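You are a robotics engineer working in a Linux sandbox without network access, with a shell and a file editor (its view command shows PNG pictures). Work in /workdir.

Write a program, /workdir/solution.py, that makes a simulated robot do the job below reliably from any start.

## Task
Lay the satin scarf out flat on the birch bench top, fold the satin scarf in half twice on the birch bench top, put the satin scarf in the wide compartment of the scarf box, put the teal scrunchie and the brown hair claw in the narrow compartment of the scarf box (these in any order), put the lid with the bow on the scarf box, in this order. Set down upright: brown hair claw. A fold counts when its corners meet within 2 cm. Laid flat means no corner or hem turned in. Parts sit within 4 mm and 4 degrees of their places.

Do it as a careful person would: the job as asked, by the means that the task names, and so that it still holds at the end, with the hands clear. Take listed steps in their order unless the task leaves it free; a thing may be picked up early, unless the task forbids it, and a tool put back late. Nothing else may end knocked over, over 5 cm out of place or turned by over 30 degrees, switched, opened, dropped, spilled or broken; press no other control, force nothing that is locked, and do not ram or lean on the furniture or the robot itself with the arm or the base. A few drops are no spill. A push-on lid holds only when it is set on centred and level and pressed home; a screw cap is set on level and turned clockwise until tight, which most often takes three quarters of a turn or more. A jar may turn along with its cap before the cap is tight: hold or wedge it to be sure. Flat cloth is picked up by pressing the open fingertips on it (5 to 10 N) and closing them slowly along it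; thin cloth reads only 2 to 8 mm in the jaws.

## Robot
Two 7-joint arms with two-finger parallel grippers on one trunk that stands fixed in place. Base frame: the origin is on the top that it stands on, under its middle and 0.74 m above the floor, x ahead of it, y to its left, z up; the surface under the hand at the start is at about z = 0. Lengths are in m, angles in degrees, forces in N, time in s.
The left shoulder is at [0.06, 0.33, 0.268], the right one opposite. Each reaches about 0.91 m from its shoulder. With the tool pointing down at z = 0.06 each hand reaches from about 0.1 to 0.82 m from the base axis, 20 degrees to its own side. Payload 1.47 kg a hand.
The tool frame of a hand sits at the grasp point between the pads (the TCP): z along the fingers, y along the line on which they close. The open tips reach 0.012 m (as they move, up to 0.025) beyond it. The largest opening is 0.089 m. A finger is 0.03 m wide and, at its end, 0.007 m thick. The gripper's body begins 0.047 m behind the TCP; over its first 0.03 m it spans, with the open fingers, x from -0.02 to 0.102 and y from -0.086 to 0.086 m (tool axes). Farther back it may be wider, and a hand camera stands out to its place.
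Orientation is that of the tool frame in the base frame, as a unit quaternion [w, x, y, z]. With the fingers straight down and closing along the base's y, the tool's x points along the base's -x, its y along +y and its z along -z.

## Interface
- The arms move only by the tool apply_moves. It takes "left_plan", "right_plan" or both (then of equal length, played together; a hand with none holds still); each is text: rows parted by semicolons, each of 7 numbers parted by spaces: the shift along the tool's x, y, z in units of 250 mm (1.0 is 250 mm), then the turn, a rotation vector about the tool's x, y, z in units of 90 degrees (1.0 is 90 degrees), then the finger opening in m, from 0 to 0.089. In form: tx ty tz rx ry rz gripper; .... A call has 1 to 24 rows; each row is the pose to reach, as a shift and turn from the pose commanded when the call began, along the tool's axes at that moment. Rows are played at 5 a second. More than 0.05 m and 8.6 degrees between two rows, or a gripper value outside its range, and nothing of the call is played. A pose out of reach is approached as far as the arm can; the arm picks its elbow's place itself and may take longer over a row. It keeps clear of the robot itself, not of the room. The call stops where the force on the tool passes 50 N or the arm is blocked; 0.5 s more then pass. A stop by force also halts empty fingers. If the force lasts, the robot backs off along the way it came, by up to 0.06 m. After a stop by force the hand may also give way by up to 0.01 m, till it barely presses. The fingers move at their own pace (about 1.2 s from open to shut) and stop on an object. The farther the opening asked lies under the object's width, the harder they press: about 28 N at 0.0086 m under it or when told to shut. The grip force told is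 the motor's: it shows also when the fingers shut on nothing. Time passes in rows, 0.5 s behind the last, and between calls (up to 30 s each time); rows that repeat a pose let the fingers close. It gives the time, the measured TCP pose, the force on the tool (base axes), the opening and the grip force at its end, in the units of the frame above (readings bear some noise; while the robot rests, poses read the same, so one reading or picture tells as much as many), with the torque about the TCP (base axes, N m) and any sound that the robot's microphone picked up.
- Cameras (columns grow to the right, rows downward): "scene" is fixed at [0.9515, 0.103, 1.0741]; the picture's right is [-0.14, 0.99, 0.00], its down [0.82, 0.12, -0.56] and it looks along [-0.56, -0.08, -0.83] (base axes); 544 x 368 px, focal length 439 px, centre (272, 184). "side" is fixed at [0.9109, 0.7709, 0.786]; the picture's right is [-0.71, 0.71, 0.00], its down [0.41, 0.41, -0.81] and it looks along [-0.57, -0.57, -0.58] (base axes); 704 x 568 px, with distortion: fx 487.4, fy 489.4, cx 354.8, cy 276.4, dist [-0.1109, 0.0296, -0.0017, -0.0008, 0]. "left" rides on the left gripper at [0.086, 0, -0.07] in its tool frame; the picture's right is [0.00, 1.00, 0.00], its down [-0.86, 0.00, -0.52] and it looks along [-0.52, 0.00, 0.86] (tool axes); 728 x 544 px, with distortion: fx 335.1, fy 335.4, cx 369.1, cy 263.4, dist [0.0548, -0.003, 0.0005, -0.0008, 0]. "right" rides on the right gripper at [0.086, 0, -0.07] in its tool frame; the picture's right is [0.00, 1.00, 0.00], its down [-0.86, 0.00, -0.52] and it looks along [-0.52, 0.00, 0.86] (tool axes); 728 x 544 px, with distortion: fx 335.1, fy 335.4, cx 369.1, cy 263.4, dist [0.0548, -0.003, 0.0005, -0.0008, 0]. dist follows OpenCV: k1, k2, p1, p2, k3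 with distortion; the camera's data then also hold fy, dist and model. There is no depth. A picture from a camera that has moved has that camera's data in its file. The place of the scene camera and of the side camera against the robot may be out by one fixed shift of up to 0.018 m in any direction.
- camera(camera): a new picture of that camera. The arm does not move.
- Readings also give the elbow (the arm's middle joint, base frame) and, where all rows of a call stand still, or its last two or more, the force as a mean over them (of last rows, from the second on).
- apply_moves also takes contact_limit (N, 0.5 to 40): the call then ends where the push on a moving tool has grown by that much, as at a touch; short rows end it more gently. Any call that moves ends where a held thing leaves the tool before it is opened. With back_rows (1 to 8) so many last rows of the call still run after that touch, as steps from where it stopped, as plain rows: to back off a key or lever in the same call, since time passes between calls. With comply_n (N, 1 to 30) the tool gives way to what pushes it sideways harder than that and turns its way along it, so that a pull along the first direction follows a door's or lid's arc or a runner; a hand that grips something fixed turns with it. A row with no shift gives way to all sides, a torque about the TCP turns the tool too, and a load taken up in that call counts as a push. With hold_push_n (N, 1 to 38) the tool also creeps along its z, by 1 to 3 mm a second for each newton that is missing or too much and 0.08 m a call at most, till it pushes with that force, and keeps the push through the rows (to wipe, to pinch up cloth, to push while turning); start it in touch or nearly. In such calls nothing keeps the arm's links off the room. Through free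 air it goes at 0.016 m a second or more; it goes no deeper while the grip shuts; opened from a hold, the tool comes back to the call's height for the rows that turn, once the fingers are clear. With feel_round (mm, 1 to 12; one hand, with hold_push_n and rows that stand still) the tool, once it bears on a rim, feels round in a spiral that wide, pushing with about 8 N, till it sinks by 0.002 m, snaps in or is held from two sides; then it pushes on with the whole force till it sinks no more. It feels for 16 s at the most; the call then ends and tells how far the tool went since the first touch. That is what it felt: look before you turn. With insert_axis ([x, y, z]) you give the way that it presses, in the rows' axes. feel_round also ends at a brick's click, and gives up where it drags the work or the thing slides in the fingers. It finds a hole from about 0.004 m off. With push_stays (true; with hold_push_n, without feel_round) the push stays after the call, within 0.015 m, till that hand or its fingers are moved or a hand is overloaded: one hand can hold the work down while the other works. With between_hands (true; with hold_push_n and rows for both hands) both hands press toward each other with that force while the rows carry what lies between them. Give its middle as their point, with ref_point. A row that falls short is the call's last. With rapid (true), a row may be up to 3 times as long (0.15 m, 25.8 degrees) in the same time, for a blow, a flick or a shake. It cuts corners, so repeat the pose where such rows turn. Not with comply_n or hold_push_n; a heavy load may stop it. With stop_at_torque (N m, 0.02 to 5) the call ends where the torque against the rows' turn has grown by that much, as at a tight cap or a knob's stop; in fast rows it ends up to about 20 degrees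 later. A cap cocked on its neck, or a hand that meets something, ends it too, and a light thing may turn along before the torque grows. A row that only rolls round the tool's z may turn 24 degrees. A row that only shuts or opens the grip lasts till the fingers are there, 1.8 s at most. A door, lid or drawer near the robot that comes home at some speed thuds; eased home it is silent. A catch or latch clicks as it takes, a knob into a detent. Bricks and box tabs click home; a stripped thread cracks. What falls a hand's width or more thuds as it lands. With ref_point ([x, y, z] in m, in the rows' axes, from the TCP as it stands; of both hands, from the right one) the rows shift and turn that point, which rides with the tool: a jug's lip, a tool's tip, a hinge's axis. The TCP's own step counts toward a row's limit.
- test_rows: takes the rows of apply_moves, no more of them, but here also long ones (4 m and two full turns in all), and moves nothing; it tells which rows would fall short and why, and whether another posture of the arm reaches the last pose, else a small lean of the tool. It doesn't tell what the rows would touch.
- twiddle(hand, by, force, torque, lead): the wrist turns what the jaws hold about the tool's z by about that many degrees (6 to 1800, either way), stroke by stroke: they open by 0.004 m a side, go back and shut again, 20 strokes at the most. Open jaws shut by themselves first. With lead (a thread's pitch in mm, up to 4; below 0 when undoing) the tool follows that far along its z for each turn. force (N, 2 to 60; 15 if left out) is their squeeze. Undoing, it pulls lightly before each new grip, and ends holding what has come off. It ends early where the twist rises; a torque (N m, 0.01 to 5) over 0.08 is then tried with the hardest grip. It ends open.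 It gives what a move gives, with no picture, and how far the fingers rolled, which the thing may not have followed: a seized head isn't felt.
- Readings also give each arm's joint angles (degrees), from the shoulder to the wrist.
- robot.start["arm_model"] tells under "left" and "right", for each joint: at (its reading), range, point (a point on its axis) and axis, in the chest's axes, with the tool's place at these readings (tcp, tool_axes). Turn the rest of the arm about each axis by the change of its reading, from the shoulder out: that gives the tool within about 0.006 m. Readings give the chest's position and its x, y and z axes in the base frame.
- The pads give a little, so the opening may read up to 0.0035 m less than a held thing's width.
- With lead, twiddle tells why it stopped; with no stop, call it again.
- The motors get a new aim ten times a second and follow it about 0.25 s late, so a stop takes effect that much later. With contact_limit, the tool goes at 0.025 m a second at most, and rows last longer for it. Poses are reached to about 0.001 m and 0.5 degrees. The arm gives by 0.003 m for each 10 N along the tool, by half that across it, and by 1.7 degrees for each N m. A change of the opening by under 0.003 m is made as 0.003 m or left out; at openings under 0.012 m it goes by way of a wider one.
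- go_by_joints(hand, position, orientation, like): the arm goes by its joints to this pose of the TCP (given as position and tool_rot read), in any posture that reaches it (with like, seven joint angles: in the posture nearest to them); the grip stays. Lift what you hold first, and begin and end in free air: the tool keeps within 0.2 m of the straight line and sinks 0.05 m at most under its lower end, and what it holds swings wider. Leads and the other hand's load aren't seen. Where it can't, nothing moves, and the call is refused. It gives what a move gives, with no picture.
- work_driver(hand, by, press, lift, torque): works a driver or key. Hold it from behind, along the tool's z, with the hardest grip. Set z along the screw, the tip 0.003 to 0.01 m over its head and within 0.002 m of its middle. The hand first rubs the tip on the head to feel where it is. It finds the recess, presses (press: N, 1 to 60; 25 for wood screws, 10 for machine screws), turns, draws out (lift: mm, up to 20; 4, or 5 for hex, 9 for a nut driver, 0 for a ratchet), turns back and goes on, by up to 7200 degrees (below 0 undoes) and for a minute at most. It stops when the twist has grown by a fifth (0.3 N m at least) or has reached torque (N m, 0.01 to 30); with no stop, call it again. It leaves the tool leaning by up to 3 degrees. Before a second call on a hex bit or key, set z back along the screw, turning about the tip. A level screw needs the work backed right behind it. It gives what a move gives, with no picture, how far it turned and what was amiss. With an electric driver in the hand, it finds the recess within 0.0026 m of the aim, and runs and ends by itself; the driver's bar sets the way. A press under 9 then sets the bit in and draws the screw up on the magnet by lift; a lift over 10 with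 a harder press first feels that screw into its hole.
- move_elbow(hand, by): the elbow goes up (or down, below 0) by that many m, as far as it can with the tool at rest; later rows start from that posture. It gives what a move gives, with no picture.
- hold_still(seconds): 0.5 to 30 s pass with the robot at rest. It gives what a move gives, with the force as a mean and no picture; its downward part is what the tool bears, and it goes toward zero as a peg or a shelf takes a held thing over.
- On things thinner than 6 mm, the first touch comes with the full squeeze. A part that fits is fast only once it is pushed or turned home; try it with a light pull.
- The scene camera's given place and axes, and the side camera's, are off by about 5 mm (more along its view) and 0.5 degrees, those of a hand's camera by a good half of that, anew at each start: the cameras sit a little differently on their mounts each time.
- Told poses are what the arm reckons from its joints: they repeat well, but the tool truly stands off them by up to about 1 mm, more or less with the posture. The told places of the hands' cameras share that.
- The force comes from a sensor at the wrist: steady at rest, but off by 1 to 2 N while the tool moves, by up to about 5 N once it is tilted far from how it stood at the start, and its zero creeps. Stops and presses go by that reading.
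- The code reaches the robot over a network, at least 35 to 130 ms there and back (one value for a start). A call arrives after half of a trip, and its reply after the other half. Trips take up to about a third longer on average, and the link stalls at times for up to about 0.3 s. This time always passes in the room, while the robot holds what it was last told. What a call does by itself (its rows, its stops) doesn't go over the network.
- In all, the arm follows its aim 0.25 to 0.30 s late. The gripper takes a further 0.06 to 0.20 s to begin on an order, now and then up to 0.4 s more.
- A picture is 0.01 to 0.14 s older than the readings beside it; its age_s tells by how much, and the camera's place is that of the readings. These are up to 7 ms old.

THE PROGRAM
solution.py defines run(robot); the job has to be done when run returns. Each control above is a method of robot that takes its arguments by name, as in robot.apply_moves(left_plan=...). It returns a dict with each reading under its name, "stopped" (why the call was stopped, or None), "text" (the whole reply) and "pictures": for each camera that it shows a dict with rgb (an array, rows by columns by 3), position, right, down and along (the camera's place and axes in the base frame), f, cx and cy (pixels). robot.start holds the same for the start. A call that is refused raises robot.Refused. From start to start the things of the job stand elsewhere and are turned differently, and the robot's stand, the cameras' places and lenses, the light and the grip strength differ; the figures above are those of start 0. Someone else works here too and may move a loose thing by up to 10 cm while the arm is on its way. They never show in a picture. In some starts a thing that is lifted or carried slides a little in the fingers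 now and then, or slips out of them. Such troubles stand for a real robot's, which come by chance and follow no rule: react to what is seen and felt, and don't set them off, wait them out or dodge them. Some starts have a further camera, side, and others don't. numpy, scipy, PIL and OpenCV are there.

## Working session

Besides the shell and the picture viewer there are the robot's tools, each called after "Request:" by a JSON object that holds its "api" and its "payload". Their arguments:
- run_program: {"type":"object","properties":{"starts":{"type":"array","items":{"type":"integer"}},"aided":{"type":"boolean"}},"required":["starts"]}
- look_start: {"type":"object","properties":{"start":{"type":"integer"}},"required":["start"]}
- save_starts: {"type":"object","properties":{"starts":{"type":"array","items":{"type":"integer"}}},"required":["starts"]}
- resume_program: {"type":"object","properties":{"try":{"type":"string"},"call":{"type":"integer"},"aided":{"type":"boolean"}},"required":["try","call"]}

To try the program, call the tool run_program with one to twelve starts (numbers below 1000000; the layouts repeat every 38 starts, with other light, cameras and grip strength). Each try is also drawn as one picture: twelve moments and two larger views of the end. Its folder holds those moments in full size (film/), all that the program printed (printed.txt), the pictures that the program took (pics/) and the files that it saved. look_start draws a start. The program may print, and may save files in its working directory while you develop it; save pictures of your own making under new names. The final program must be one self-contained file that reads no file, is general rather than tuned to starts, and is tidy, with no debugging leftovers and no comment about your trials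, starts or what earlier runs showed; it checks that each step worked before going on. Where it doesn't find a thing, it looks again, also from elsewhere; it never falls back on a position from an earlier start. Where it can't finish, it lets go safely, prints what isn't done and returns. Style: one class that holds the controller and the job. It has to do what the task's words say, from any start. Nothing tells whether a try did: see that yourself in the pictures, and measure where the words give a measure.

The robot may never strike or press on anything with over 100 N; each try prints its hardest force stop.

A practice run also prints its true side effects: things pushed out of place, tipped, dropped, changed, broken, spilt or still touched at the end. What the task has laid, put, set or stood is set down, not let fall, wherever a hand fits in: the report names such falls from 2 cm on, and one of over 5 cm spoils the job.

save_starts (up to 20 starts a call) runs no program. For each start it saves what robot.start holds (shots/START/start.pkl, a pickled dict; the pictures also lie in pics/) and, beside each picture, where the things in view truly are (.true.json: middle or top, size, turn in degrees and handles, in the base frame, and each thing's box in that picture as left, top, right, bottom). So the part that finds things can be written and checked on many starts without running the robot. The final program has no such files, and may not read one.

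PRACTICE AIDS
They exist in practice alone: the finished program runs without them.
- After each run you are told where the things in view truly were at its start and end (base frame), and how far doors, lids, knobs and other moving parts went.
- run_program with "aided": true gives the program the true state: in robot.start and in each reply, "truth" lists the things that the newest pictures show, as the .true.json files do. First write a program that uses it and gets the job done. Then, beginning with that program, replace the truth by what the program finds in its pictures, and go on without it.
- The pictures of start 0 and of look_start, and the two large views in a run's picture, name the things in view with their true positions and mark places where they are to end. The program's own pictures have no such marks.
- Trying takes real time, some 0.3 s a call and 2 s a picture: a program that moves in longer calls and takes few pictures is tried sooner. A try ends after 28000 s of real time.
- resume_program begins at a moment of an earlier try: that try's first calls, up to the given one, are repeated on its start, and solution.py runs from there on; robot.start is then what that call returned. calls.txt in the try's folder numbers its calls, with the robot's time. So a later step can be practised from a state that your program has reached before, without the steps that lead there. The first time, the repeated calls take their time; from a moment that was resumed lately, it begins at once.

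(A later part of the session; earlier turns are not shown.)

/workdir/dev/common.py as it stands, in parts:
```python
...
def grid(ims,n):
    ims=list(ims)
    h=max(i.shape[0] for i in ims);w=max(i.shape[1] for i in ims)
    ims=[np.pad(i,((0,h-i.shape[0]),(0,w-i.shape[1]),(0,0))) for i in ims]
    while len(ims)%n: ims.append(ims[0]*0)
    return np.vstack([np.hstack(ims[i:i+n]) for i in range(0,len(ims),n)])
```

```bash
cd /workdir/dev; cat e10.py; echo ------; cat e11.py; echo -----; cat fake.py; echo ----; cat common.py mont.py t3.py sm.sh lg.sh
```

```text
class Dev(ScarfJob):
    def room_to_pinch(s,place,inward):
        for n in('scarf box','scarf box lid','small dish'):
            t=s.robot.T.get(n)
            if t:
                for p in(place+.01*inward,place+.06*inward):
                    d=p-t['centre'][:2];a=way(t['yaw'])
                    if abs(d@a)<t['size'][0]/2+.015 and abs(d@leftward(a))<t['size'][1]/2+.015:return False
        return True
    def lies_flat(s,o):
        c=s.corners_of(o);log('flat?',s.area(o)/.1225,length(c-np.roll(c,1,0)),length(c[:2]-c[2:]));return super().lies_flat(o)
    def spread(s,tips,poses,lay):
        C=np.array(s.robot.T['satin scarf']['own_corners'])[:,:2]
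        log('TWO',int(heading(lay.ahead)),int(lay.turn),*[(round(float(t[0]),1),int(length(C-t[2]).argmin()),round(float(length(C-t[2]).min()),3)) for t in tips]);return super().spread(tips,poses,lay)
    def pull_taut(s):
        w=super().pull_taut();log('TAUT',float(w));return w
    def pinch(s,poses,*a,**k):
        r=super().pinch(poses,*a,**k);log('HELD',*['%.1f/%.0f'%(s.gap(h)*1e3,s.state[h+'_finger_force']) for h in poses]);return r
    def let_go(s,o,op):
        if s.peek: s.picture(list(o)[0])
        super().let_go(o,op)
    peek=False
    def both(s,grips,lays): return min((s.plan_carry(dict(zip(hs,grips)),lays) for hs in(HANDS,HANDS[::-1])),key=lambda p:p[0])
    def sway(s,h): return pose((0,0),0,.6) if s.k%2 else pose(.0006*way(s.aim[h][3]),0,0)
    def tc(s): return np.array(s.robot.T['satin scarf']['own_corners'])[:,:2]
    def snap(s,tag,o,u,hs=HANDS[:1]):
        for h in hs:s.picture(h)
        f=lambda v:str(np.int32(np.round(v*1e3)).tolist()).replace(',','');C=s.tc()[s.I]-o;log('SNAP',tag,f(C@u),f(C@leftward(u)))
    def order(s,u,first):
        C=s.tc();far=C@u>C.mean(0)@u;lf=C@leftward(u)>C.mean(0)@leftward(u)
        if first: s.I=np.argsort(2*lf+far);s.tops=~far
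        else: s.I=np.argsort(2*far+(s.tops==far))
    def fold_over(s,C,edges,s0,m,lean,rel,push):
        first=len(edges)==4;floor=0 if first else .004;best=(np.inf,)
        for i in edges:
            A=C[[i,(i+1)%4]];B=C[[i-1,(i+2)%4]];u=unit((B-A).sum(0));e=unit(A[1]-A[0])
            for hs,ln in itertools.product((HANDS,HANDS[::-1]),(lean,lean/2)):
                ch={}
                for h,a,b,v in zip(hs,A,B,(e,-e)):
                    D=b-a-(2*s0+.003)*u;ch[h]=[]
                    for cost,g in s.pinch_poses(a+s0*u+.019*v,u,.2):
                        ch[h].append((cost,np.array([g+pose(t*D,z,0,t*t*ln*u) for t,z in((0,0),(.1,.04),(.3,.088),(.5,.116),(.72,.092),(.92,.036),(1,.006+floor))])))
                c,paths=s.easiest(ch);c+=.2*(lean-ln)+first*(3*(u[1]<-.7)+2*(u[0]>.7)+3*(u[1]>.7)*(s.k in(0,3,5,6)))
                if c<best[0]:best=(c,paths,u,ln,B.mean(0))
        c,P,u,lean,o=best;log('V1 over',float(c),u,lean,P['left'][0,3:],P['right'][0,3:]);s.order(u,first);s.snap('flat',o,u,())
        if len(s.pinch({h:P[h][0] for h in P},s0-m,sweep=u,push=push))<2:
            s.snap('miss',o,u,HANDS);s.let_go({h:-u for h in P},.036);return None
        s.move({h:P[h][1] for h in P},step=.02);s.snap('lift',o,u,HANDS)
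        s.move({h:P[h][2:] for h in P},step=.025);s.snap('end',o,u,HANDS)
        ops=np.minimum(np.arange(1,8)*.012,(.036,.012)[rel]);xs=np.array([.004,.011,.018,.026,.034,.042,.05])+(.005,0)[rel]*(np.arange(7)>3)
        s.play({h:[shifted(s.aim[h],x*u,op/2*np.sin(np.radians(lean))) for x,op in zip(xs,ops)] for h in P},{h:ops for h in P})
        s.move({h:shifted(s.aim[h],z=.05) for h in P});s.snap('free',o,u,HANDS);return -u
    def drape(s,C,edges,d,bite,lean,push):
        first=len(edges)==4;floor=0 if first else .004;best=(np.inf,);xh=d+bite/2-.006;L=SCARF-d-bite/2+.003
        prof=np.array([(xh+.035,L+.03,1),(xh+.02,L,1),(xh-.06,L-.04,1),(xh-.205,.135,1),(xh-.16,.126,.7),(-.06,.083,.3),(-.02,.035,0),(0,.007+floor,0)])
        for i in edges:
            A=C[[i,(i+1)%4]];B=C[[i-1,(i+2)%4]];u=unit((B-A).sum(0));e=unit(A[1]-A[0]);mid=A.mean(0)+d*u
            for hs,ah in itertools.product((HANDS,HANDS[::-1]),way(np.arange(0,360,90 if first else 45.))):
                turn=wrap(heading(ah)-heading(-u));end=s.work_place+(.0875-xh)*ah;ch={}
                if abs(turn)>110:continue
                for h,a,v in zip(hs,A,(e,-e)):
                    ch[h]=[]
                    for cost,g in s.pinch_poses(a+d*u+.019*v,u,.2):
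                        r=length(g[:2]-mid);b=heading(g[:2]-mid);p=[g,shifted(g,.1*u,.15)]
                        p+=[pose((mid+.15*u)*(1-t)+t*(end+prof[0,0]*ah)+r*way(b+t*turn),L+.05,g[3]+t*turn,-t*lean*ah) for t in(0,.5)]
                        p+=[pose(end+x*ah+r*way(b+turn),z,g[3]+turn,-l*lean*ah) for x,z,l in prof];p=np.array(p)
                        p[1:,4:]+=s.easy_lean(h,p[1:,:2],p[1:,2])+(r<.1)*5*way(b+turn*np.r_[0,0,.5,[1]*8]);ch[h].append((cost,p))
                c,paths=s.easiest(ch);c+=.003*abs(turn)
                if c<best[0]:best=(c,paths,u,ah,end,turn)
        c,P,u,ah,end,turn=best;log('V1 drape',float(c),u,ah,lean,P['left'][0,3:],P['right'][0,3:]);s.order(u,first)
        if len(s.pinch({h:P[h][0] for h in P},bite,push=push))<2:
            s.let_go({h:-u for h in P},.036);return None
        o=end+xh*ah;s.move({h:P[h][1:5] for h in P},rest=2);s.snap('hang',o,ah,HANDS)
        s.move({h:P[h][5:8] for h in P},step=.025);s.snap('half',o,ah,HANDS)
        T=s.tc()[s.I];out=[unit(P[h][-1,:2]-end) for h in P];want=[P[h][-1,:2]+xh*ah+.019*v for h,v in zip(P,out)]
        if first: fix=[min(T[[1,3]]-w,key=length) for w in want];sd=np.mean(fix,0)@leftward(ah);fix=[(f@ah)*ah+sd*leftward(ah) for f in fix]
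        else: fix=[min(T[2:].mean(0)-want,key=length)]*2
        s.move({h:P[h][8:]+pose(f,0,0) for h,f in zip(P,fix)},step=.025);s.snap('end',o+np.mean(fix,0),ah)
        s.let_go({h:ah for h in P},.036);s.snap('free',o+np.mean(fix,0),ah);s.scarf_place=s.work_place;return -ah
    def plan_transfer(s,edge,u,kind,half=.088):
        w=s.robot.T['wide compartment of the scarf box'];W=np.array(w['top'][:2])
        grips=[(edge-.03*u+k*(half-.024)*leftward(u),-u) for k in((1,-1) if kind==2 else (0,))];lays=[]
        for ah in way(w['yaw']+np.arange(0,360,90)):
            turn=wrap(heading(ah)-heading(u));lays.append((.003*abs(turn),Lay(W+.064*ah,ah,turn,.15,.22,.007)))
        return s.both(grips,lays) if len(grips)==2 else s.plan_carry({'left':grips[0]},lays)
traced(Dev,['put_cloth_down','look_at_scarf'])
def errs(j):
    C=np.array(j.robot.T['satin scarf']['own_corners']);return np.array([length(C[a]-C[b]) for a,b in((0,1),(1,2),(2,3),(3,0),(0,2),(1,3))])
STARTS=[3,10,18,19,27,28,32,35,15,9,11,6]
def main(robot,start):
    j=Dev(robot);T=robot.T;k=j.k=STARTS.index(start%38)
    def ext(n,s):
        t=T[n];a=way(t['yaw']);return t['centre'][1]+s*(abs(a[1])*t['size'][0]+abs(a[0])*t['size'][1])/2
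    t=T['scarf box lid'];yaw=t['yaw'];y2=yaw+wrap(90-yaw,180)
    c,P=j.easiest({'right':[(0,np.array([pose(t['centre'],.018,yaw),pose(t['centre'],.03,yaw),pose((.48,-.6),.03,y2),pose((.48,-.6),.019,y2)]))]});P=P['right']
    j.travel({'right':shifted(P[0],z=.07)},.05);j.move({'right':P[0]});j.set_jaws(['right'],0);j.move({'right':P[1:]});j.set_jaws(['right'],.05)
    j.work_place=np.array([.41,min(-.06,ext('scarf box',-1)-.23)]);j.work_turn=0;j.scarf_place=np.array(T['satin scarf']['centre'][:2])
    def cs(o):
        C=j.corners_of(o);t=j.tc();D=[]
        for i,c in enumerate(C):
            n=t[length(t-c)<.035]
            if len(n):D.append(sum(a*((n-c)@a).max() for a in(unit(c-C[i-1]),unit(c-C[(i+1)%4]))))
        log('OFFSET',np.array(D));return C+(np.mean(D,0) if D else 0)
    def look(tag):
        o=j.look_at_scarf()[0];C=cs(o);log(tag,errs(j),'sides',length(np.roll(C,-1,0)-C),j.area(o)/.1225);return C
    v=[(s0,m,ln,rel) for s0,m in((.038,-.003),(.04,.004)) for ln in(0,22) for rel in(0,1)][k%8];log('V2',v if k<8 else 'drape')
    for t in range(3):
        C=cs(j.lay_flat());log('FLAT t=',robot.t)
        u=j.fold_over(C,range(4),*v,8) if k<8 and t==0 else j.drape(C,range(4),.028,.038,0,8);C=look('ERR1')
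        if np.sort(errs(j))[1]<.025:break
        if robot.t>220:return
    for t in range(2):
        sides=length(np.roll(C,-1,0)-C);ed=(0,2) if sides[0]<sides[1] else (1,3)
        u=j.fold_over(C,ed,v[0]+.006*t,v[1]+.002*t,*v[2:],14) if k<8 else j.drape(C,ed,.028,.04,25,14);C=look('ERR2')
        if u is not None:break
    if errs(j).max()>.06 or robot.t>250:return
    M=(C+np.roll(C,-1,0))/2;i=np.argmax(M@u);u=-leftward(unit(np.roll(C,-1,0)[i]-C[i]))
    c,poses,lay=j.plan_transfer(M[i],u,1);log('V3',c,lay);j.snap('before',j.tc().mean(0),-u,())
    j.pinch(poses,.042,floor=.002,sweep=-u,push=12);j.carry(poses,lay,.99,opening=.024)
    j.look_down(T['scarf box']['centre'][:2],.38,['left']);log('ERR3',errs(j));j.snap('boxed',j.tc().mean(0),-lay.ahead,())
------

class Dev(ScarfJob): pass
def main(robot,start):
    j=Dev(robot);T=robot.T;L='left'
    def pic(h,tag): j.picture(h);log('TAG',robot.n,tag)
    j.travel({h:j.view_pose(h,(.36,.36*SIDE[h]),.6,[0],30)[1] for h in HANDS});pic(L,'sl');pic('right','sr')
    j.travel({'right':j.view_pose('right',(.38,-.08),.6,[60],30)[1]});pic('right','sc')
    B=np.array(T['scarf box']['centre'][:2]);b=j.bearing(L,B)
    for a in(-1,1):
        j.travel({L:j.view_pose(L,B,.34,b+a*np.array([60,75,90]))[1]});pic(L,'box')
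    def xy(n): return np.array(T[n].get('centre',T[n].get('top'))[:2])
    for n,k,op in(('brown hair claw',1,.05),('teal scrunchie',-1,.085)):
        j.look_down(xy(n),.2,[L]);log('TAG',robot.n,'item')
        w=T['narrow compartment of the scarf box'];goal=np.array(w['top'][:2])+k*.045*way(w['yaw']);opts=[]
        for y in([T[n]['yaw']] if k>0 else range(0,180,30)):
            y2=y+wrap(w['yaw']+90-y,180)
            for ln in(0,-10,10,-20,20):
                a=pose(xy(n),.009+.012*abs(np.sin(np.radians(ln))),y,ln*way(y));g=pose(goal,a[2]+.001,y2,ln*way(y2));opts.append((.1*abs(ln),np.array([a,shifted(a,z=.05),shifted(g,z=.05),g])))
        c,P=j.easiest({L:opts});P=P[L];log('plan',float(c),P[0,3:],P[-1,3:])
        j.travel({L:shifted(P[0],z=.076)},op);pic(L,'hover');j.move({L:P[0]});j.set_jaws([L],0);j.move({L:P[1]});pic(L,'held');j.move({L:P[2]});pic(L,'over');log('gap',j.gap(L));j.move({L:P[3]},step=.015);j.set_jaws([L],op-.012);j.move({L:P[2]})
        j.look_down(goal,.2,[L]);log('TAG',robot.n,'placed')
    lid='scarf box lid'
    def carry(h,goal,gy,z):
        j.look_down(xy(lid),.32,[h]);log('TAG',robot.n,'lid');y=T[lid]['yaw'];y2=y+wrap(gy-y,180)
        c,P=j.easiest({h:[(0,np.array([pose(xy(lid),.018,y),pose(xy(lid),z+.04,y),pose(goal,z+.04,y2),pose(goal,z,y2)]))]});P=P[h];log('plan',float(c))
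        j.travel({h:shifted(P[0],z=.07)},.05);j.move({h:P[0]});j.set_jaws([h],0);pic(h,'lid grip');j.move({h:P[1:3]});pic(h,'lid over');j.move({h:shifted(P[3],z=-.002)},step=.005,contact_limit=5);pic(h,'lid down');j.set_jaws([h],.05)
    if length(xy(lid)-j.shoulder[L][:2])>.7:
        p=j.easiest({L:j.pinch_poses(xy('satin scarf')-(0,.02),way(0))})[1];j.pinch(p,.05);j.move({L:[shifted(p[L],z=.35),pose((.3,.6),.35,p[L][3]),pose((.3,.62),.2,p[L][3]),pose((.5,.62),.03,p[L][3])]},step=.048);j.set_jaws([L],.05)
        carry('right',(.42,-.1),T['scarf box']['yaw'],.018)
    j.look_down(B,.34,[L]);log('TAG',robot.n,'box')
    carry(L,xy('scarf box'),T['scarf box']['yaw'],.046);j.look_down(B,.34,[L]);log('TAG',robot.n,'done',T[lid],T['scarf box'])
-----
# kinematic stand-in: catches exceptions before a real run
import sys,os,re,types
from common import *
from scipy.spatial.transform import Rotation as R
import importlib.util
s=int(sys.argv[1]);os.makedirs('/tmp/f_start%d'%s,exist_ok=True);os.chdir('/tmp/f_start%d'%s)
sp=importlib.util.spec_from_file_location('sol','/workdir/solution.py');m=importlib.util.module_from_spec(sp);sys.dont_write_bytecode=True;sp.loader.exec_module(m)
d,T=load(s)
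class F:
    Refused=RuntimeError
    def __init__(s): s.start=dict(d,truth=list(T.values()));s.st={k:v for k,v in d.items() if k!='pictures'}
    def apply_moves(s,**k):
        st=dict(s.st,stopped=None,text='')
        for h in('left','right'):
            if h+'_plan' in k:
                rows=np.array([[float(x) for x in r.split()] for r in k[h+'_plan'].split(';')]);assert len(rows)<=24
                z=np.vstack([np.zeros(7),rows]);f=3 if k.get('rapid') else 1;rr=R.from_rotvec(z[:,3:6]*np.pi/2)
                a=np.linalg.norm(np.diff(z[:,:3],axis=0),axis=1).max()*.25;b=np.degrees((rr[:-1].inv()*rr[1:]).magnitude().max())
                assert a<=.05*f and b<=8.6*f,(a,b)
                q=R.from_quat(st[h+'_tool_rot'],scalar_first=True);st[h+'_position']=list(st[h+'_position']+q.apply(rows[-1,:3]*.25));st[h+'_tool_rot']=list((q*rr[-1]).as_quat(scalar_first=True))
                st[h+'_finger_gap']=max(rows[-1,6],.002);n=len(rows)
                J=list(st[h+'_joint angles']);sh=np.array([.06,.33*m.SIDE[h]])
                dy=np.degrees((q*rr[1:]*(q*rr[:-1]).inv()).as_rotvec()[:,2].sum())-(m.heading(np.array(st[h+'_position'][:2])-sh)-m.heading(np.array(s.st[h+'_position'][:2])-sh))
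                J[6]+=m.SIDE[h]*dy;st[h+'_joint angles']=J
        st['time_s']+=.2*n+.6;s.st=st;return st
    def camera(s,camera): return {'pictures':d['pictures']}
n=[0]
def look(self):
    n[0]+=1
    if n[0]==1:
        f=sorted(glob.glob('/workdir/runs/007_start%d/p010*.pkl'%s))[0];p=pickle.load(open(f,'rb'));p['rgb']=cv2.imread(f[:-3]+'png')[...,::-1].copy();return self.scarf_in(p)[0],p
    a,b={2:(.175,.175),3:(.175,.088)}.get(n[0],(.088,.088));return self.work_place+np.array([[a,b],[-a,b],[-a,-b],[a,-b]]),None
m.Dev.look_at_scarf=look;m.errs=lambda j:np.zeros(6)
m.run(F());os.system("grep -v '^    #' log.txt | cut -c1-220|grep -v '^  pic'")
----
import pickle,numpy as np,json,sys,cv2,glob
def load(s):
    d=pickle.load(open(f'/workdir/shots/{s}/start.pkl','rb'))
    T={}
    for f in glob.glob(f'/workdir/shots/{s}/pics/*.true.json'):
        for t in json.load(open(f))['things']: T[t['name']]=t
    return d,T
def grid(ims,n):
    ims=list(ims)
    h=max(i.shape[0] for i in ims);w=max(i.shape[1] for i in ims)
    ims=[np.pad(i,((0,h-i.shape[0]),(0,w-i.shape[1]),(0,0))) for i in ims]
    while len(ims)%n: ims.append(ims[0]*0)
    return np.vstack([np.hstack(ims[i:i+n]) for i in range(0,len(ims),n)])
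import sys,glob,os
from common import *
# mont.py rundir ncols scale patterns...
d,n,s=sys.argv[1],int(sys.argv[2]),float(sys.argv[3])
fs=[f for p in sys.argv[4:] for f in sorted(glob.glob(f'/workdir/runs/{d}*/{p}')) if f.endswith(('.png','.jpg'))]
ims=[]
for f in fs:
    im=cv2.imread(f);k=s if s<10 else s/im.shape[1];im=cv2.resize(im,None,fx=k,fy=k,interpolation=cv2.INTER_AREA if k<1 else cv2.INTER_CUBIC);cv2.putText(im,f.split('/')[3]+' '+os.path.basename(f)[:-4],(3,14),0,.45,(0,0,255),1);ims.append(im)
g=grid(ims,n);cv2.imwrite('/workdir/dev/m.png',g);print(len(fs),g.shape)
import sys,os
from common import *
from job import *
class R: start=load(3)[0]
j=ScarfJob(R);ims=[];N=int(sys.argv[2]);W=float(sys.argv[3])
for f in [f for g in sys.argv[4:] for f in sorted(glob.glob('/workdir/runs/'+g+'*.pkl'))]:
    p=pickle.load(open(f,'rb'));im=cv2.imread(f[:-3]+'png');p['rgb']=im[...,::-1].copy()
    if p['position'][2]<.25 or p['camera'] not in HANDS: continue
    o,w=j.scarf_in(p)
    if o is None: continue
    c=np.array(cv2.minEnclosingCircle(o.astype(np.float32))[0]);K=N/W
    g=np.stack(np.meshgrid(c[0]+W/2-np.arange(N)/K,c[1]+W/2-np.arange(N)/K,indexing='ij'),-1)
    im=cv2.remap(im,j.to_pixels(p,g).astype(np.float32),None,cv2.INTER_LINEAR)
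    P=lambda q:(int((c[1]+W/2-q[1])*K),int((c[0]+W/2-q[0])*K))
    for q in p['truth'].get('satin scarf',{}).get('own_corners',[]):cv2.circle(im,P(q),3,(0,0,255),1)
    cv2.putText(im,'%s %s'%(f.split('/')[3],os.path.basename(f)[:4]),(3,14),0,.45,(0,0,255),1);ims.append(im)
cv2.imwrite('m.png',grid(ims,int(sys.argv[1])))
#!/bin/bash
for d in /workdir/runs/$1*; do echo -n "== $(basename $d)"; grep -E '^(SNAP|TWO|TAUT|flat\?|FLAT|V[123]|ERR|HELD|END|> put_cloth)|left the tool|blocked|other arm|reach' $d/log.txt | sed -E 's/flat\? ([0-9.]+).*/@A\1/; s/.*stopped in row ([0-9]+) \((.).*left the tool.*/LOST\2/; s/.*out of reach.*/REACH/; s/> put_cloth_down/PUT/; s/TWO //; s/^V/@V/; s/^SNAP/@/; s/ Lay\(.*//; s/0\.([0-9])/.\1/g' | tr '\n' ' ' | sed 's/@/\n /g; s/, /,/g'; echo; done
#!/bin/bash
# lg.sh run from to
awk -v a=$2 -v b=$3 '/^    #/{n=substr($1,2)+0} n>=a&&n<=b' /workdir/runs/$1/log.txt | sed -E 's/ J\[[^]]*\]//g; s/, /,/g; s/ apply rows/ r/; s/ dt=[0-9.]+ w=[0-9]+//; s/^ +//' | cut -c1-${4:-200}
```

```bash
cd /workdir; ls runs/018_start0 runs/018_start14; grep -h TAG runs/018_start0/log.txt runs/018_start14/log.txt; cat shots/0/pics/*scene.true.json | head -150
```

```text
runs/018_start0:
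calls.txt
film
film.png
log.txt
p002_left.pkl
p002_left.png
p003_right.pkl
p003_right.png
p005_right.pkl
p005_right.png
p007_left.pkl
p007_left.png
p009_left.pkl
p009_left.png
p011_left.pkl
p011_left.png
p013_left.pkl
p013_left.png
p017_left.pkl
p017_left.png
p019_left.pkl
p019_left.png
p024_left.pkl
p024_left.png
p026_left.pkl
p026_left.png
p028_left.pkl
p028_left.png
p032_left.pkl
p032_left.png
p034_left.pkl
p034_left.png
p039_left.pkl
p039_left.png
pics
printed.txt
solution.py

runs/018_start14:
calls.txt
film
film.png
log.txt
p002_left.pkl
p002_left.png
p003_right.pkl
p003_right.png
p005_right.pkl
p005_right.png
p007_left.pkl
p007_left.png
p009_left.pkl
p009_left.png
p011_left.pkl
p011_left.png
p013_left.pkl
p013_left.png
p017_left.pkl
p017_left.png
p019_left.pkl
p019_left.png
p024_left.pkl
p024_left.png
p026_left.pkl
p026_left.png
p028_left.pkl
p028_left.png
p032_left.pkl
p032_left.png
p034_left.pkl
p034_left.png
p039_left.pkl
p039_left.png
p041_left.pkl
p041_left.png
p043_left.pkl
p043_left.png
p047_left.pkl
p047_left.png
p049_left.pkl
p049_left.png
p054_left.pkl
p054_left.png
p057_left.pkl
p057_left.png
pics
printed.txt
solution.py
TAG 2 sl
TAG 3 sr
TAG 5 sc
TAG 7 box
TAG 9 box
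TAG 11 item
TAG 13 hover
TAG 17 held
TAG 19 over
TAG 24 placed
TAG 26 item
TAG 28 hover
TAG 32 held
TAG 34 over
TAG 39 placed
TAG 2 sl
TAG 3 sr
TAG 5 sc
TAG 7 box
TAG 9 box
TAG 11 item
TAG 13 hover
TAG 17 held
TAG 19 over
TAG 24 placed
TAG 26 item
TAG 28 hover
TAG 32 held
TAG 34 over
TAG 39 placed
TAG 41 box
TAG 43 lid
TAG 47 lid grip
TAG 49 lid over
TAG 54 lid down
TAG 57 done {'name': 'scarf box lid', 'centre': [0.283, -0.172, 0.021], 'size': [0.225, 0.299, 0.042], 'yaw': 119.0, 'tilt': 0, 'foot_top_z': [0.0, 0.043]} {'name': 'scarf box', 'centre': [0.585, 0.185, 0.021], 'size': [0.216, 0.29, 0.042], 'yaw': 144.0, 'tilt': 0, 'foot_top_z': [0.0, 0.042]}
{"time_s": 0.0, "things": [{"name": "satin scarf", "centre": [0.338, -0.008, 0.018], "corners": [[0.215, -0.097, 0.0], [0.433, -0.081, 0.026], [0.427, 0.051, 0.0], [0.265, 0.127, 0.003]], "top_z": 0.056, "own_corners": [[0.383, -0.082, 0.0], [0.427, 0.051, 0.0], [0.265, 0.127, 0.003], [0.215, -0.097, 0.0]], "lies_open": 0.3, "box": [225, 188, 309, 246]}, {"name": "birch bench top", "top": [0.238, -0.03, 0.0], "size": [1.59, 0.835], "yaw": 90.0}, {"name": "wide compartment of the scarf box", "top": [0.529, 0.207, 0.004], "size": [0.21, 0.21], "yaw": -81.0}, {"name": "teal scrunchie", "centre": [0.19, 0.232, 0.014], "corners": [[0.166, 0.215, 0.013], [0.199, 0.204, 0.014], [0.214, 0.244, 0.014], [0.176, 0.259, 0.014]], "top_z": 0.025, "own_corners": [[0.167, 0.249, 0.015], [0.176, 0.206, 0.013], [0.216, 0.223, 0.013], [0.19, 0.261, 0.014]], "lies_open": 0.72, "box": [338, 167, 358, 185]}, {"name": "narrow compartment of the scarf box", "top": [0.387, 0.185, 0.004], "size": [0.21, 0.07], "yaw": -81.0}, {"name": "brown hair claw", "centre": [0.227, 0.156, 0.019], "size": [0.045, 0.024, 0.029], "yaw": -56.0, "tilt": 0, "foot_top_z":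 [0.004, 0.033], "box": [314, 175, 329, 190]}, {"name": "scarf box", "centre": [0.493, 0.201, 0.021], "size": [0.216, 0.29, 0.042], "yaw": -81.0, "tilt": 0, "foot_top_z": [0.0, 0.042], "box": [287, 216, 383, 331]}, {"name": "scarf box lid", "centre": [0.484, -0.345, 0.021], "size": [0.225, 0.299, 0.042], "yaw": 102.0, "tilt": 0, "foot_top_z": [0.0, 0.042], "box": [71, 190, 172, 300]}, {"name": "small dish", "centre": [0.208, 0.194, 0.005], "size": [0.17, 0.075, 0.01], "yaw": -64.0, "tilt": 0, "foot_top_z": [0.0, 0.01], "box": [304, 164, 365, 199]}]}
```

```bash
cd /workdir/dev; python3 - <<'E'
import cv2,numpy as np
from common import *
ims=[]
for s in (0,7,14,23):
    for f in ('p002_left','p003_right','p005_right'):
        im=cv2.imread(f'/workdir/runs/018_start{s}/{f}.png');ims.append(cv2.resize(im,None,fx=.72,fy=.72,interpolation=cv2.INTER_AREA))
cv2.imwrite('m.png',grid(ims,3))
E
./lg.sh 018_start14 41 57 260
```

```text
#42 r 7 {'rapid': True} t=46 |l [0.226,-0.153,0.224] F[0.3,-0.2,0.4] gap 0.0877/0.1 |r [0.405,-0.49,0.196] F[0.1,0.0,0.1] gap 0.0887/0.0
pic 43 left [[0.418,-0.049,0.0],[0.537,0.026,0.006],[0.466,0.156,0.004],[0.303,-0.003,0.0]] 0.31 0.079
TAG 43 lid
plan 0.017
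#44 r 2 {'rapid': True} t=48 |l [0.264,-0.194,0.114] F[0.1,0.2,-0.2] gap 0.0497/0.1 |r [0.405,-0.49,0.196] F[0.1,0.0,0.0] gap 0.0887/0.1
#45 r 2  t=49 |l [0.264,-0.194,0.044] F[0.2,-0.1,-0.3] gap 0.0497/0.0
#46 r 1  t=51 |l [0.264,-0.194,0.044] F[0.1,0.3,0.2] gap 0.0239/27.6
pic 47 left [[0.418,-0.049,0.0],[0.537,0.026,0.006],[0.466,0.156,0.004],[0.303,-0.003,0.0]] 0.31 0.079
TAG 47 lid grip
#48 r 17  t=53 |l [0.327,-0.119,0.111] F[0.0,0.1,0.0] gap 0.0/20.7
! 48 stopped in row 6 (left hand): the held thing left the tool; the commanded pose is now the measured one
pic 49 left [[0.418,-0.049,0.0],[0.537,0.026,0.006],[0.466,0.156,0.004],[0.303,-0.003,0.0]] 0.31 0.079
TAG 49 lid over
#50 r 21 {'contact_limit': 5} t=58 |l [0.395,-0.04,0.1] F[-0.2,-0.2,-0.2] gap 0.0/22.3
#51 r 20 {'contact_limit': 5} t=62 |l [0.459,0.035,0.09] F[0.0,-0.1,0.0] gap 0.0/22.3
#52 r 20 {'contact_limit': 5} t=67 |l [0.521,0.11,0.08] F[-0.4,-0.3,-0.5] gap 0.0/22.5
#53 r 20 {'contact_limit': 5} t=71 |l [0.586,0.185,0.07] F[-0.1,0.0,-0.1] gap 0.0/22.0
pic 54 left [[0.418,-0.049,0.0],[0.537,0.026,0.006],[0.467,0.157,0.004],[0.303,-0.003,0.0]] 0.31 0.078
TAG 54 lid down
#55 r 1  t=73 |l [0.586,0.185,0.07] F[-0.1,0.2,-0.2] gap 0.0491/0.1
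#56 r 3 {'rapid': True} t=75 |l [0.536,0.214,0.245] F[0.4,-0.2,0.1] gap 0.0884/0.1 |r [0.404,-0.492,0.196] F[-0.1,0.1,0.1] gap 0.0887/0.1
pic 57 left [[0.418,-0.049,0.0],[0.537,0.026,0.006],[0.467,0.157,0.004],[0.303,-0.003,0.0]] 0.31 0.078
TAG 57 done {'name': 'scarf box lid','centre': [0.283,-0.172,0.021],'size': [0.225,0.299,0.042],'yaw': 119.0,'tilt': 0,'foot_top_z': [0.0,0.043]} {'name': 'scarf box','centre': [0.585,0.185,0.021],'size': [0.216,0.29,0.042],'yaw': 144.0,'tilt': 0,'foot_top_z':
END t=75 wall=252
```

View /workdir/dev/m.png

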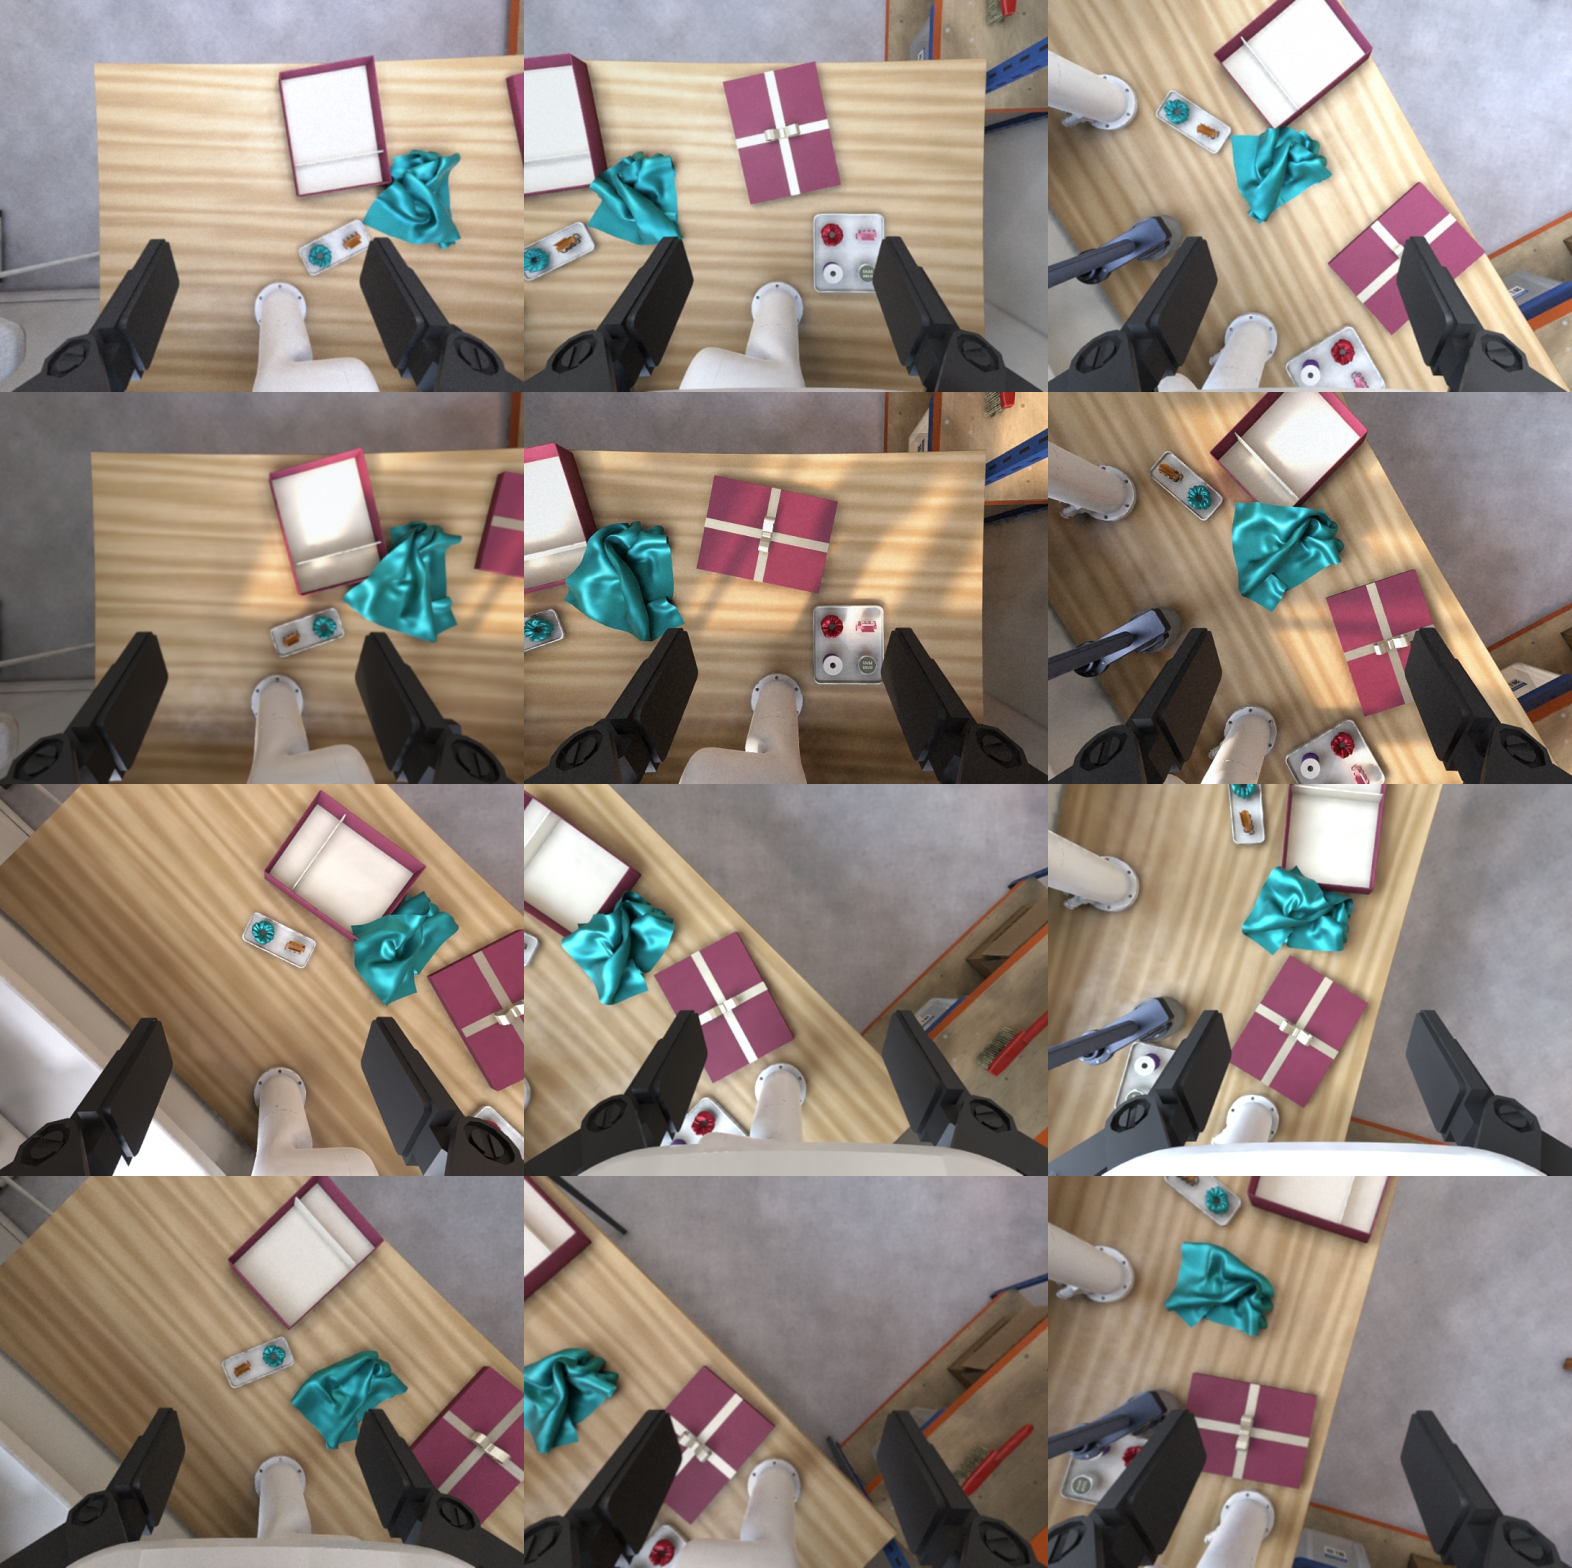

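```bash
cd /workdir/dev; python3 - <<'E'
import cv2,numpy as np
from common import *
ims=[]
for s in (26,):
    for f in sorted(glob.glob(f'/workdir/runs/018_start{s}/p0*.png'))[3:]:
        im=cv2.imread(f);im=cv2.resize(im,None,fx=.55,fy=.55,interpolation=cv2.INTER_AREA);cv2.putText(im,f[-13:-4],(3,14),0,.45,(0,0,255),1);ims.append(im)
cv2.imwrite('m.png',grid(ims,4))
E
./lg.sh 018_start26 41 57 260 | grep -v ^pic
```

```text
#41 r 11  t=55 |l [0.731,0.121,0.09] F[-0.1,0.0,0.0] gap 0.0022/8.1
! 41 hardest press of base,trunk or arm so far: 65 N / stops so far: 4
TAG 42 over
gap 0.002
#43 r 4  t=58 |l [0.732,0.122,0.038] F[-0.2,0.1,0.4] gap 0.0022/7.6
! 43 hardest press of base,trunk or arm so far: 65 N / stops so far: 4
#44 r 1  t=59 |l [0.731,0.121,0.037] F[-0.3,0.0,0.1] gap 0.0729/0.0
! 44 hardest press of base,trunk or arm so far: 65 N / stops so far: 4
#45 r 2  t=60 |l [0.731,0.122,0.086] F[-0.2,0.1,-0.1] gap 0.0729/0.0
! 45 hardest press of base,trunk or arm so far: 65 N / stops so far: 4
#46 r 2 {'rapid': True} t=62 |l [0.694,0.156,0.104] F[-0.2,0.0,0.1] gap 0.0877/0.1 |r [0.405,-0.49,0.196] F[-0.5,0.1,-0.1] gap 0.0888/0.2
! 46 hardest press of base,trunk or arm so far: 65 N / stops so far: 4
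TAG 47 placed
#48 r 3 {'rapid': True} t=64 |l [0.663,0.273,0.244] F[-0.3,-0.2,0.1] gap 0.0877/0.0 |r [0.405,-0.49,0.196] F[0.1,0.2,-0.4] gap 0.0888/0.0
! 48 hardest press of base,trunk or arm so far: 65 N / stops so far: 4
TAG 49 box
#50 r 9 {'rapid': True} t=67 |l [0.218,-0.141,0.224] F[-0.5,0.7,0.0] gap 0.0877/0.0 |r [0.405,-0.49,0.196] F[-0.1,0.1,0.1] gap 0.0888/0.0
! 50 hardest press of base,trunk or arm so far: 65 N / stops so far: 4
TAG 51 lid
plan 0.676
#52 r 2 {'rapid': True} t=69 |l [0.261,-0.183,0.114] F[0.3,0.0,-0.1] gap 0.0496/0.1 |r [0.404,-0.49,0.196] F[0.2,0.1,0.0] gap 0.0888/0.0
! 52 hardest press of base,trunk or arm so far: 65 N / stops so far: 4
#53 r 2  t=70 |l [0.262,-0.183,0.044] F[0.2,0.1,0.1] gap 0.0496/0.0
! 53 hardest press of base,trunk or arm so far: 65 N / stops so far: 4
#54 r 1  t=72 |l [0.261,-0.183,0.044] F[0.3,-0.4,0.1] gap 0.0241/27.4
! 54 hardest press of base,trunk or arm so far: 65 N / stops so far: 4
TAG 55 lid grip
#56 r 20  t=77 |l [0.705,0.228,0.112] F[0.0,0.4,-1.6] gap 0.0241/26.6
! 56 hardest press of base,trunk or arm so far: 65 N / stops so far: 4
TAG 57 lid over
```

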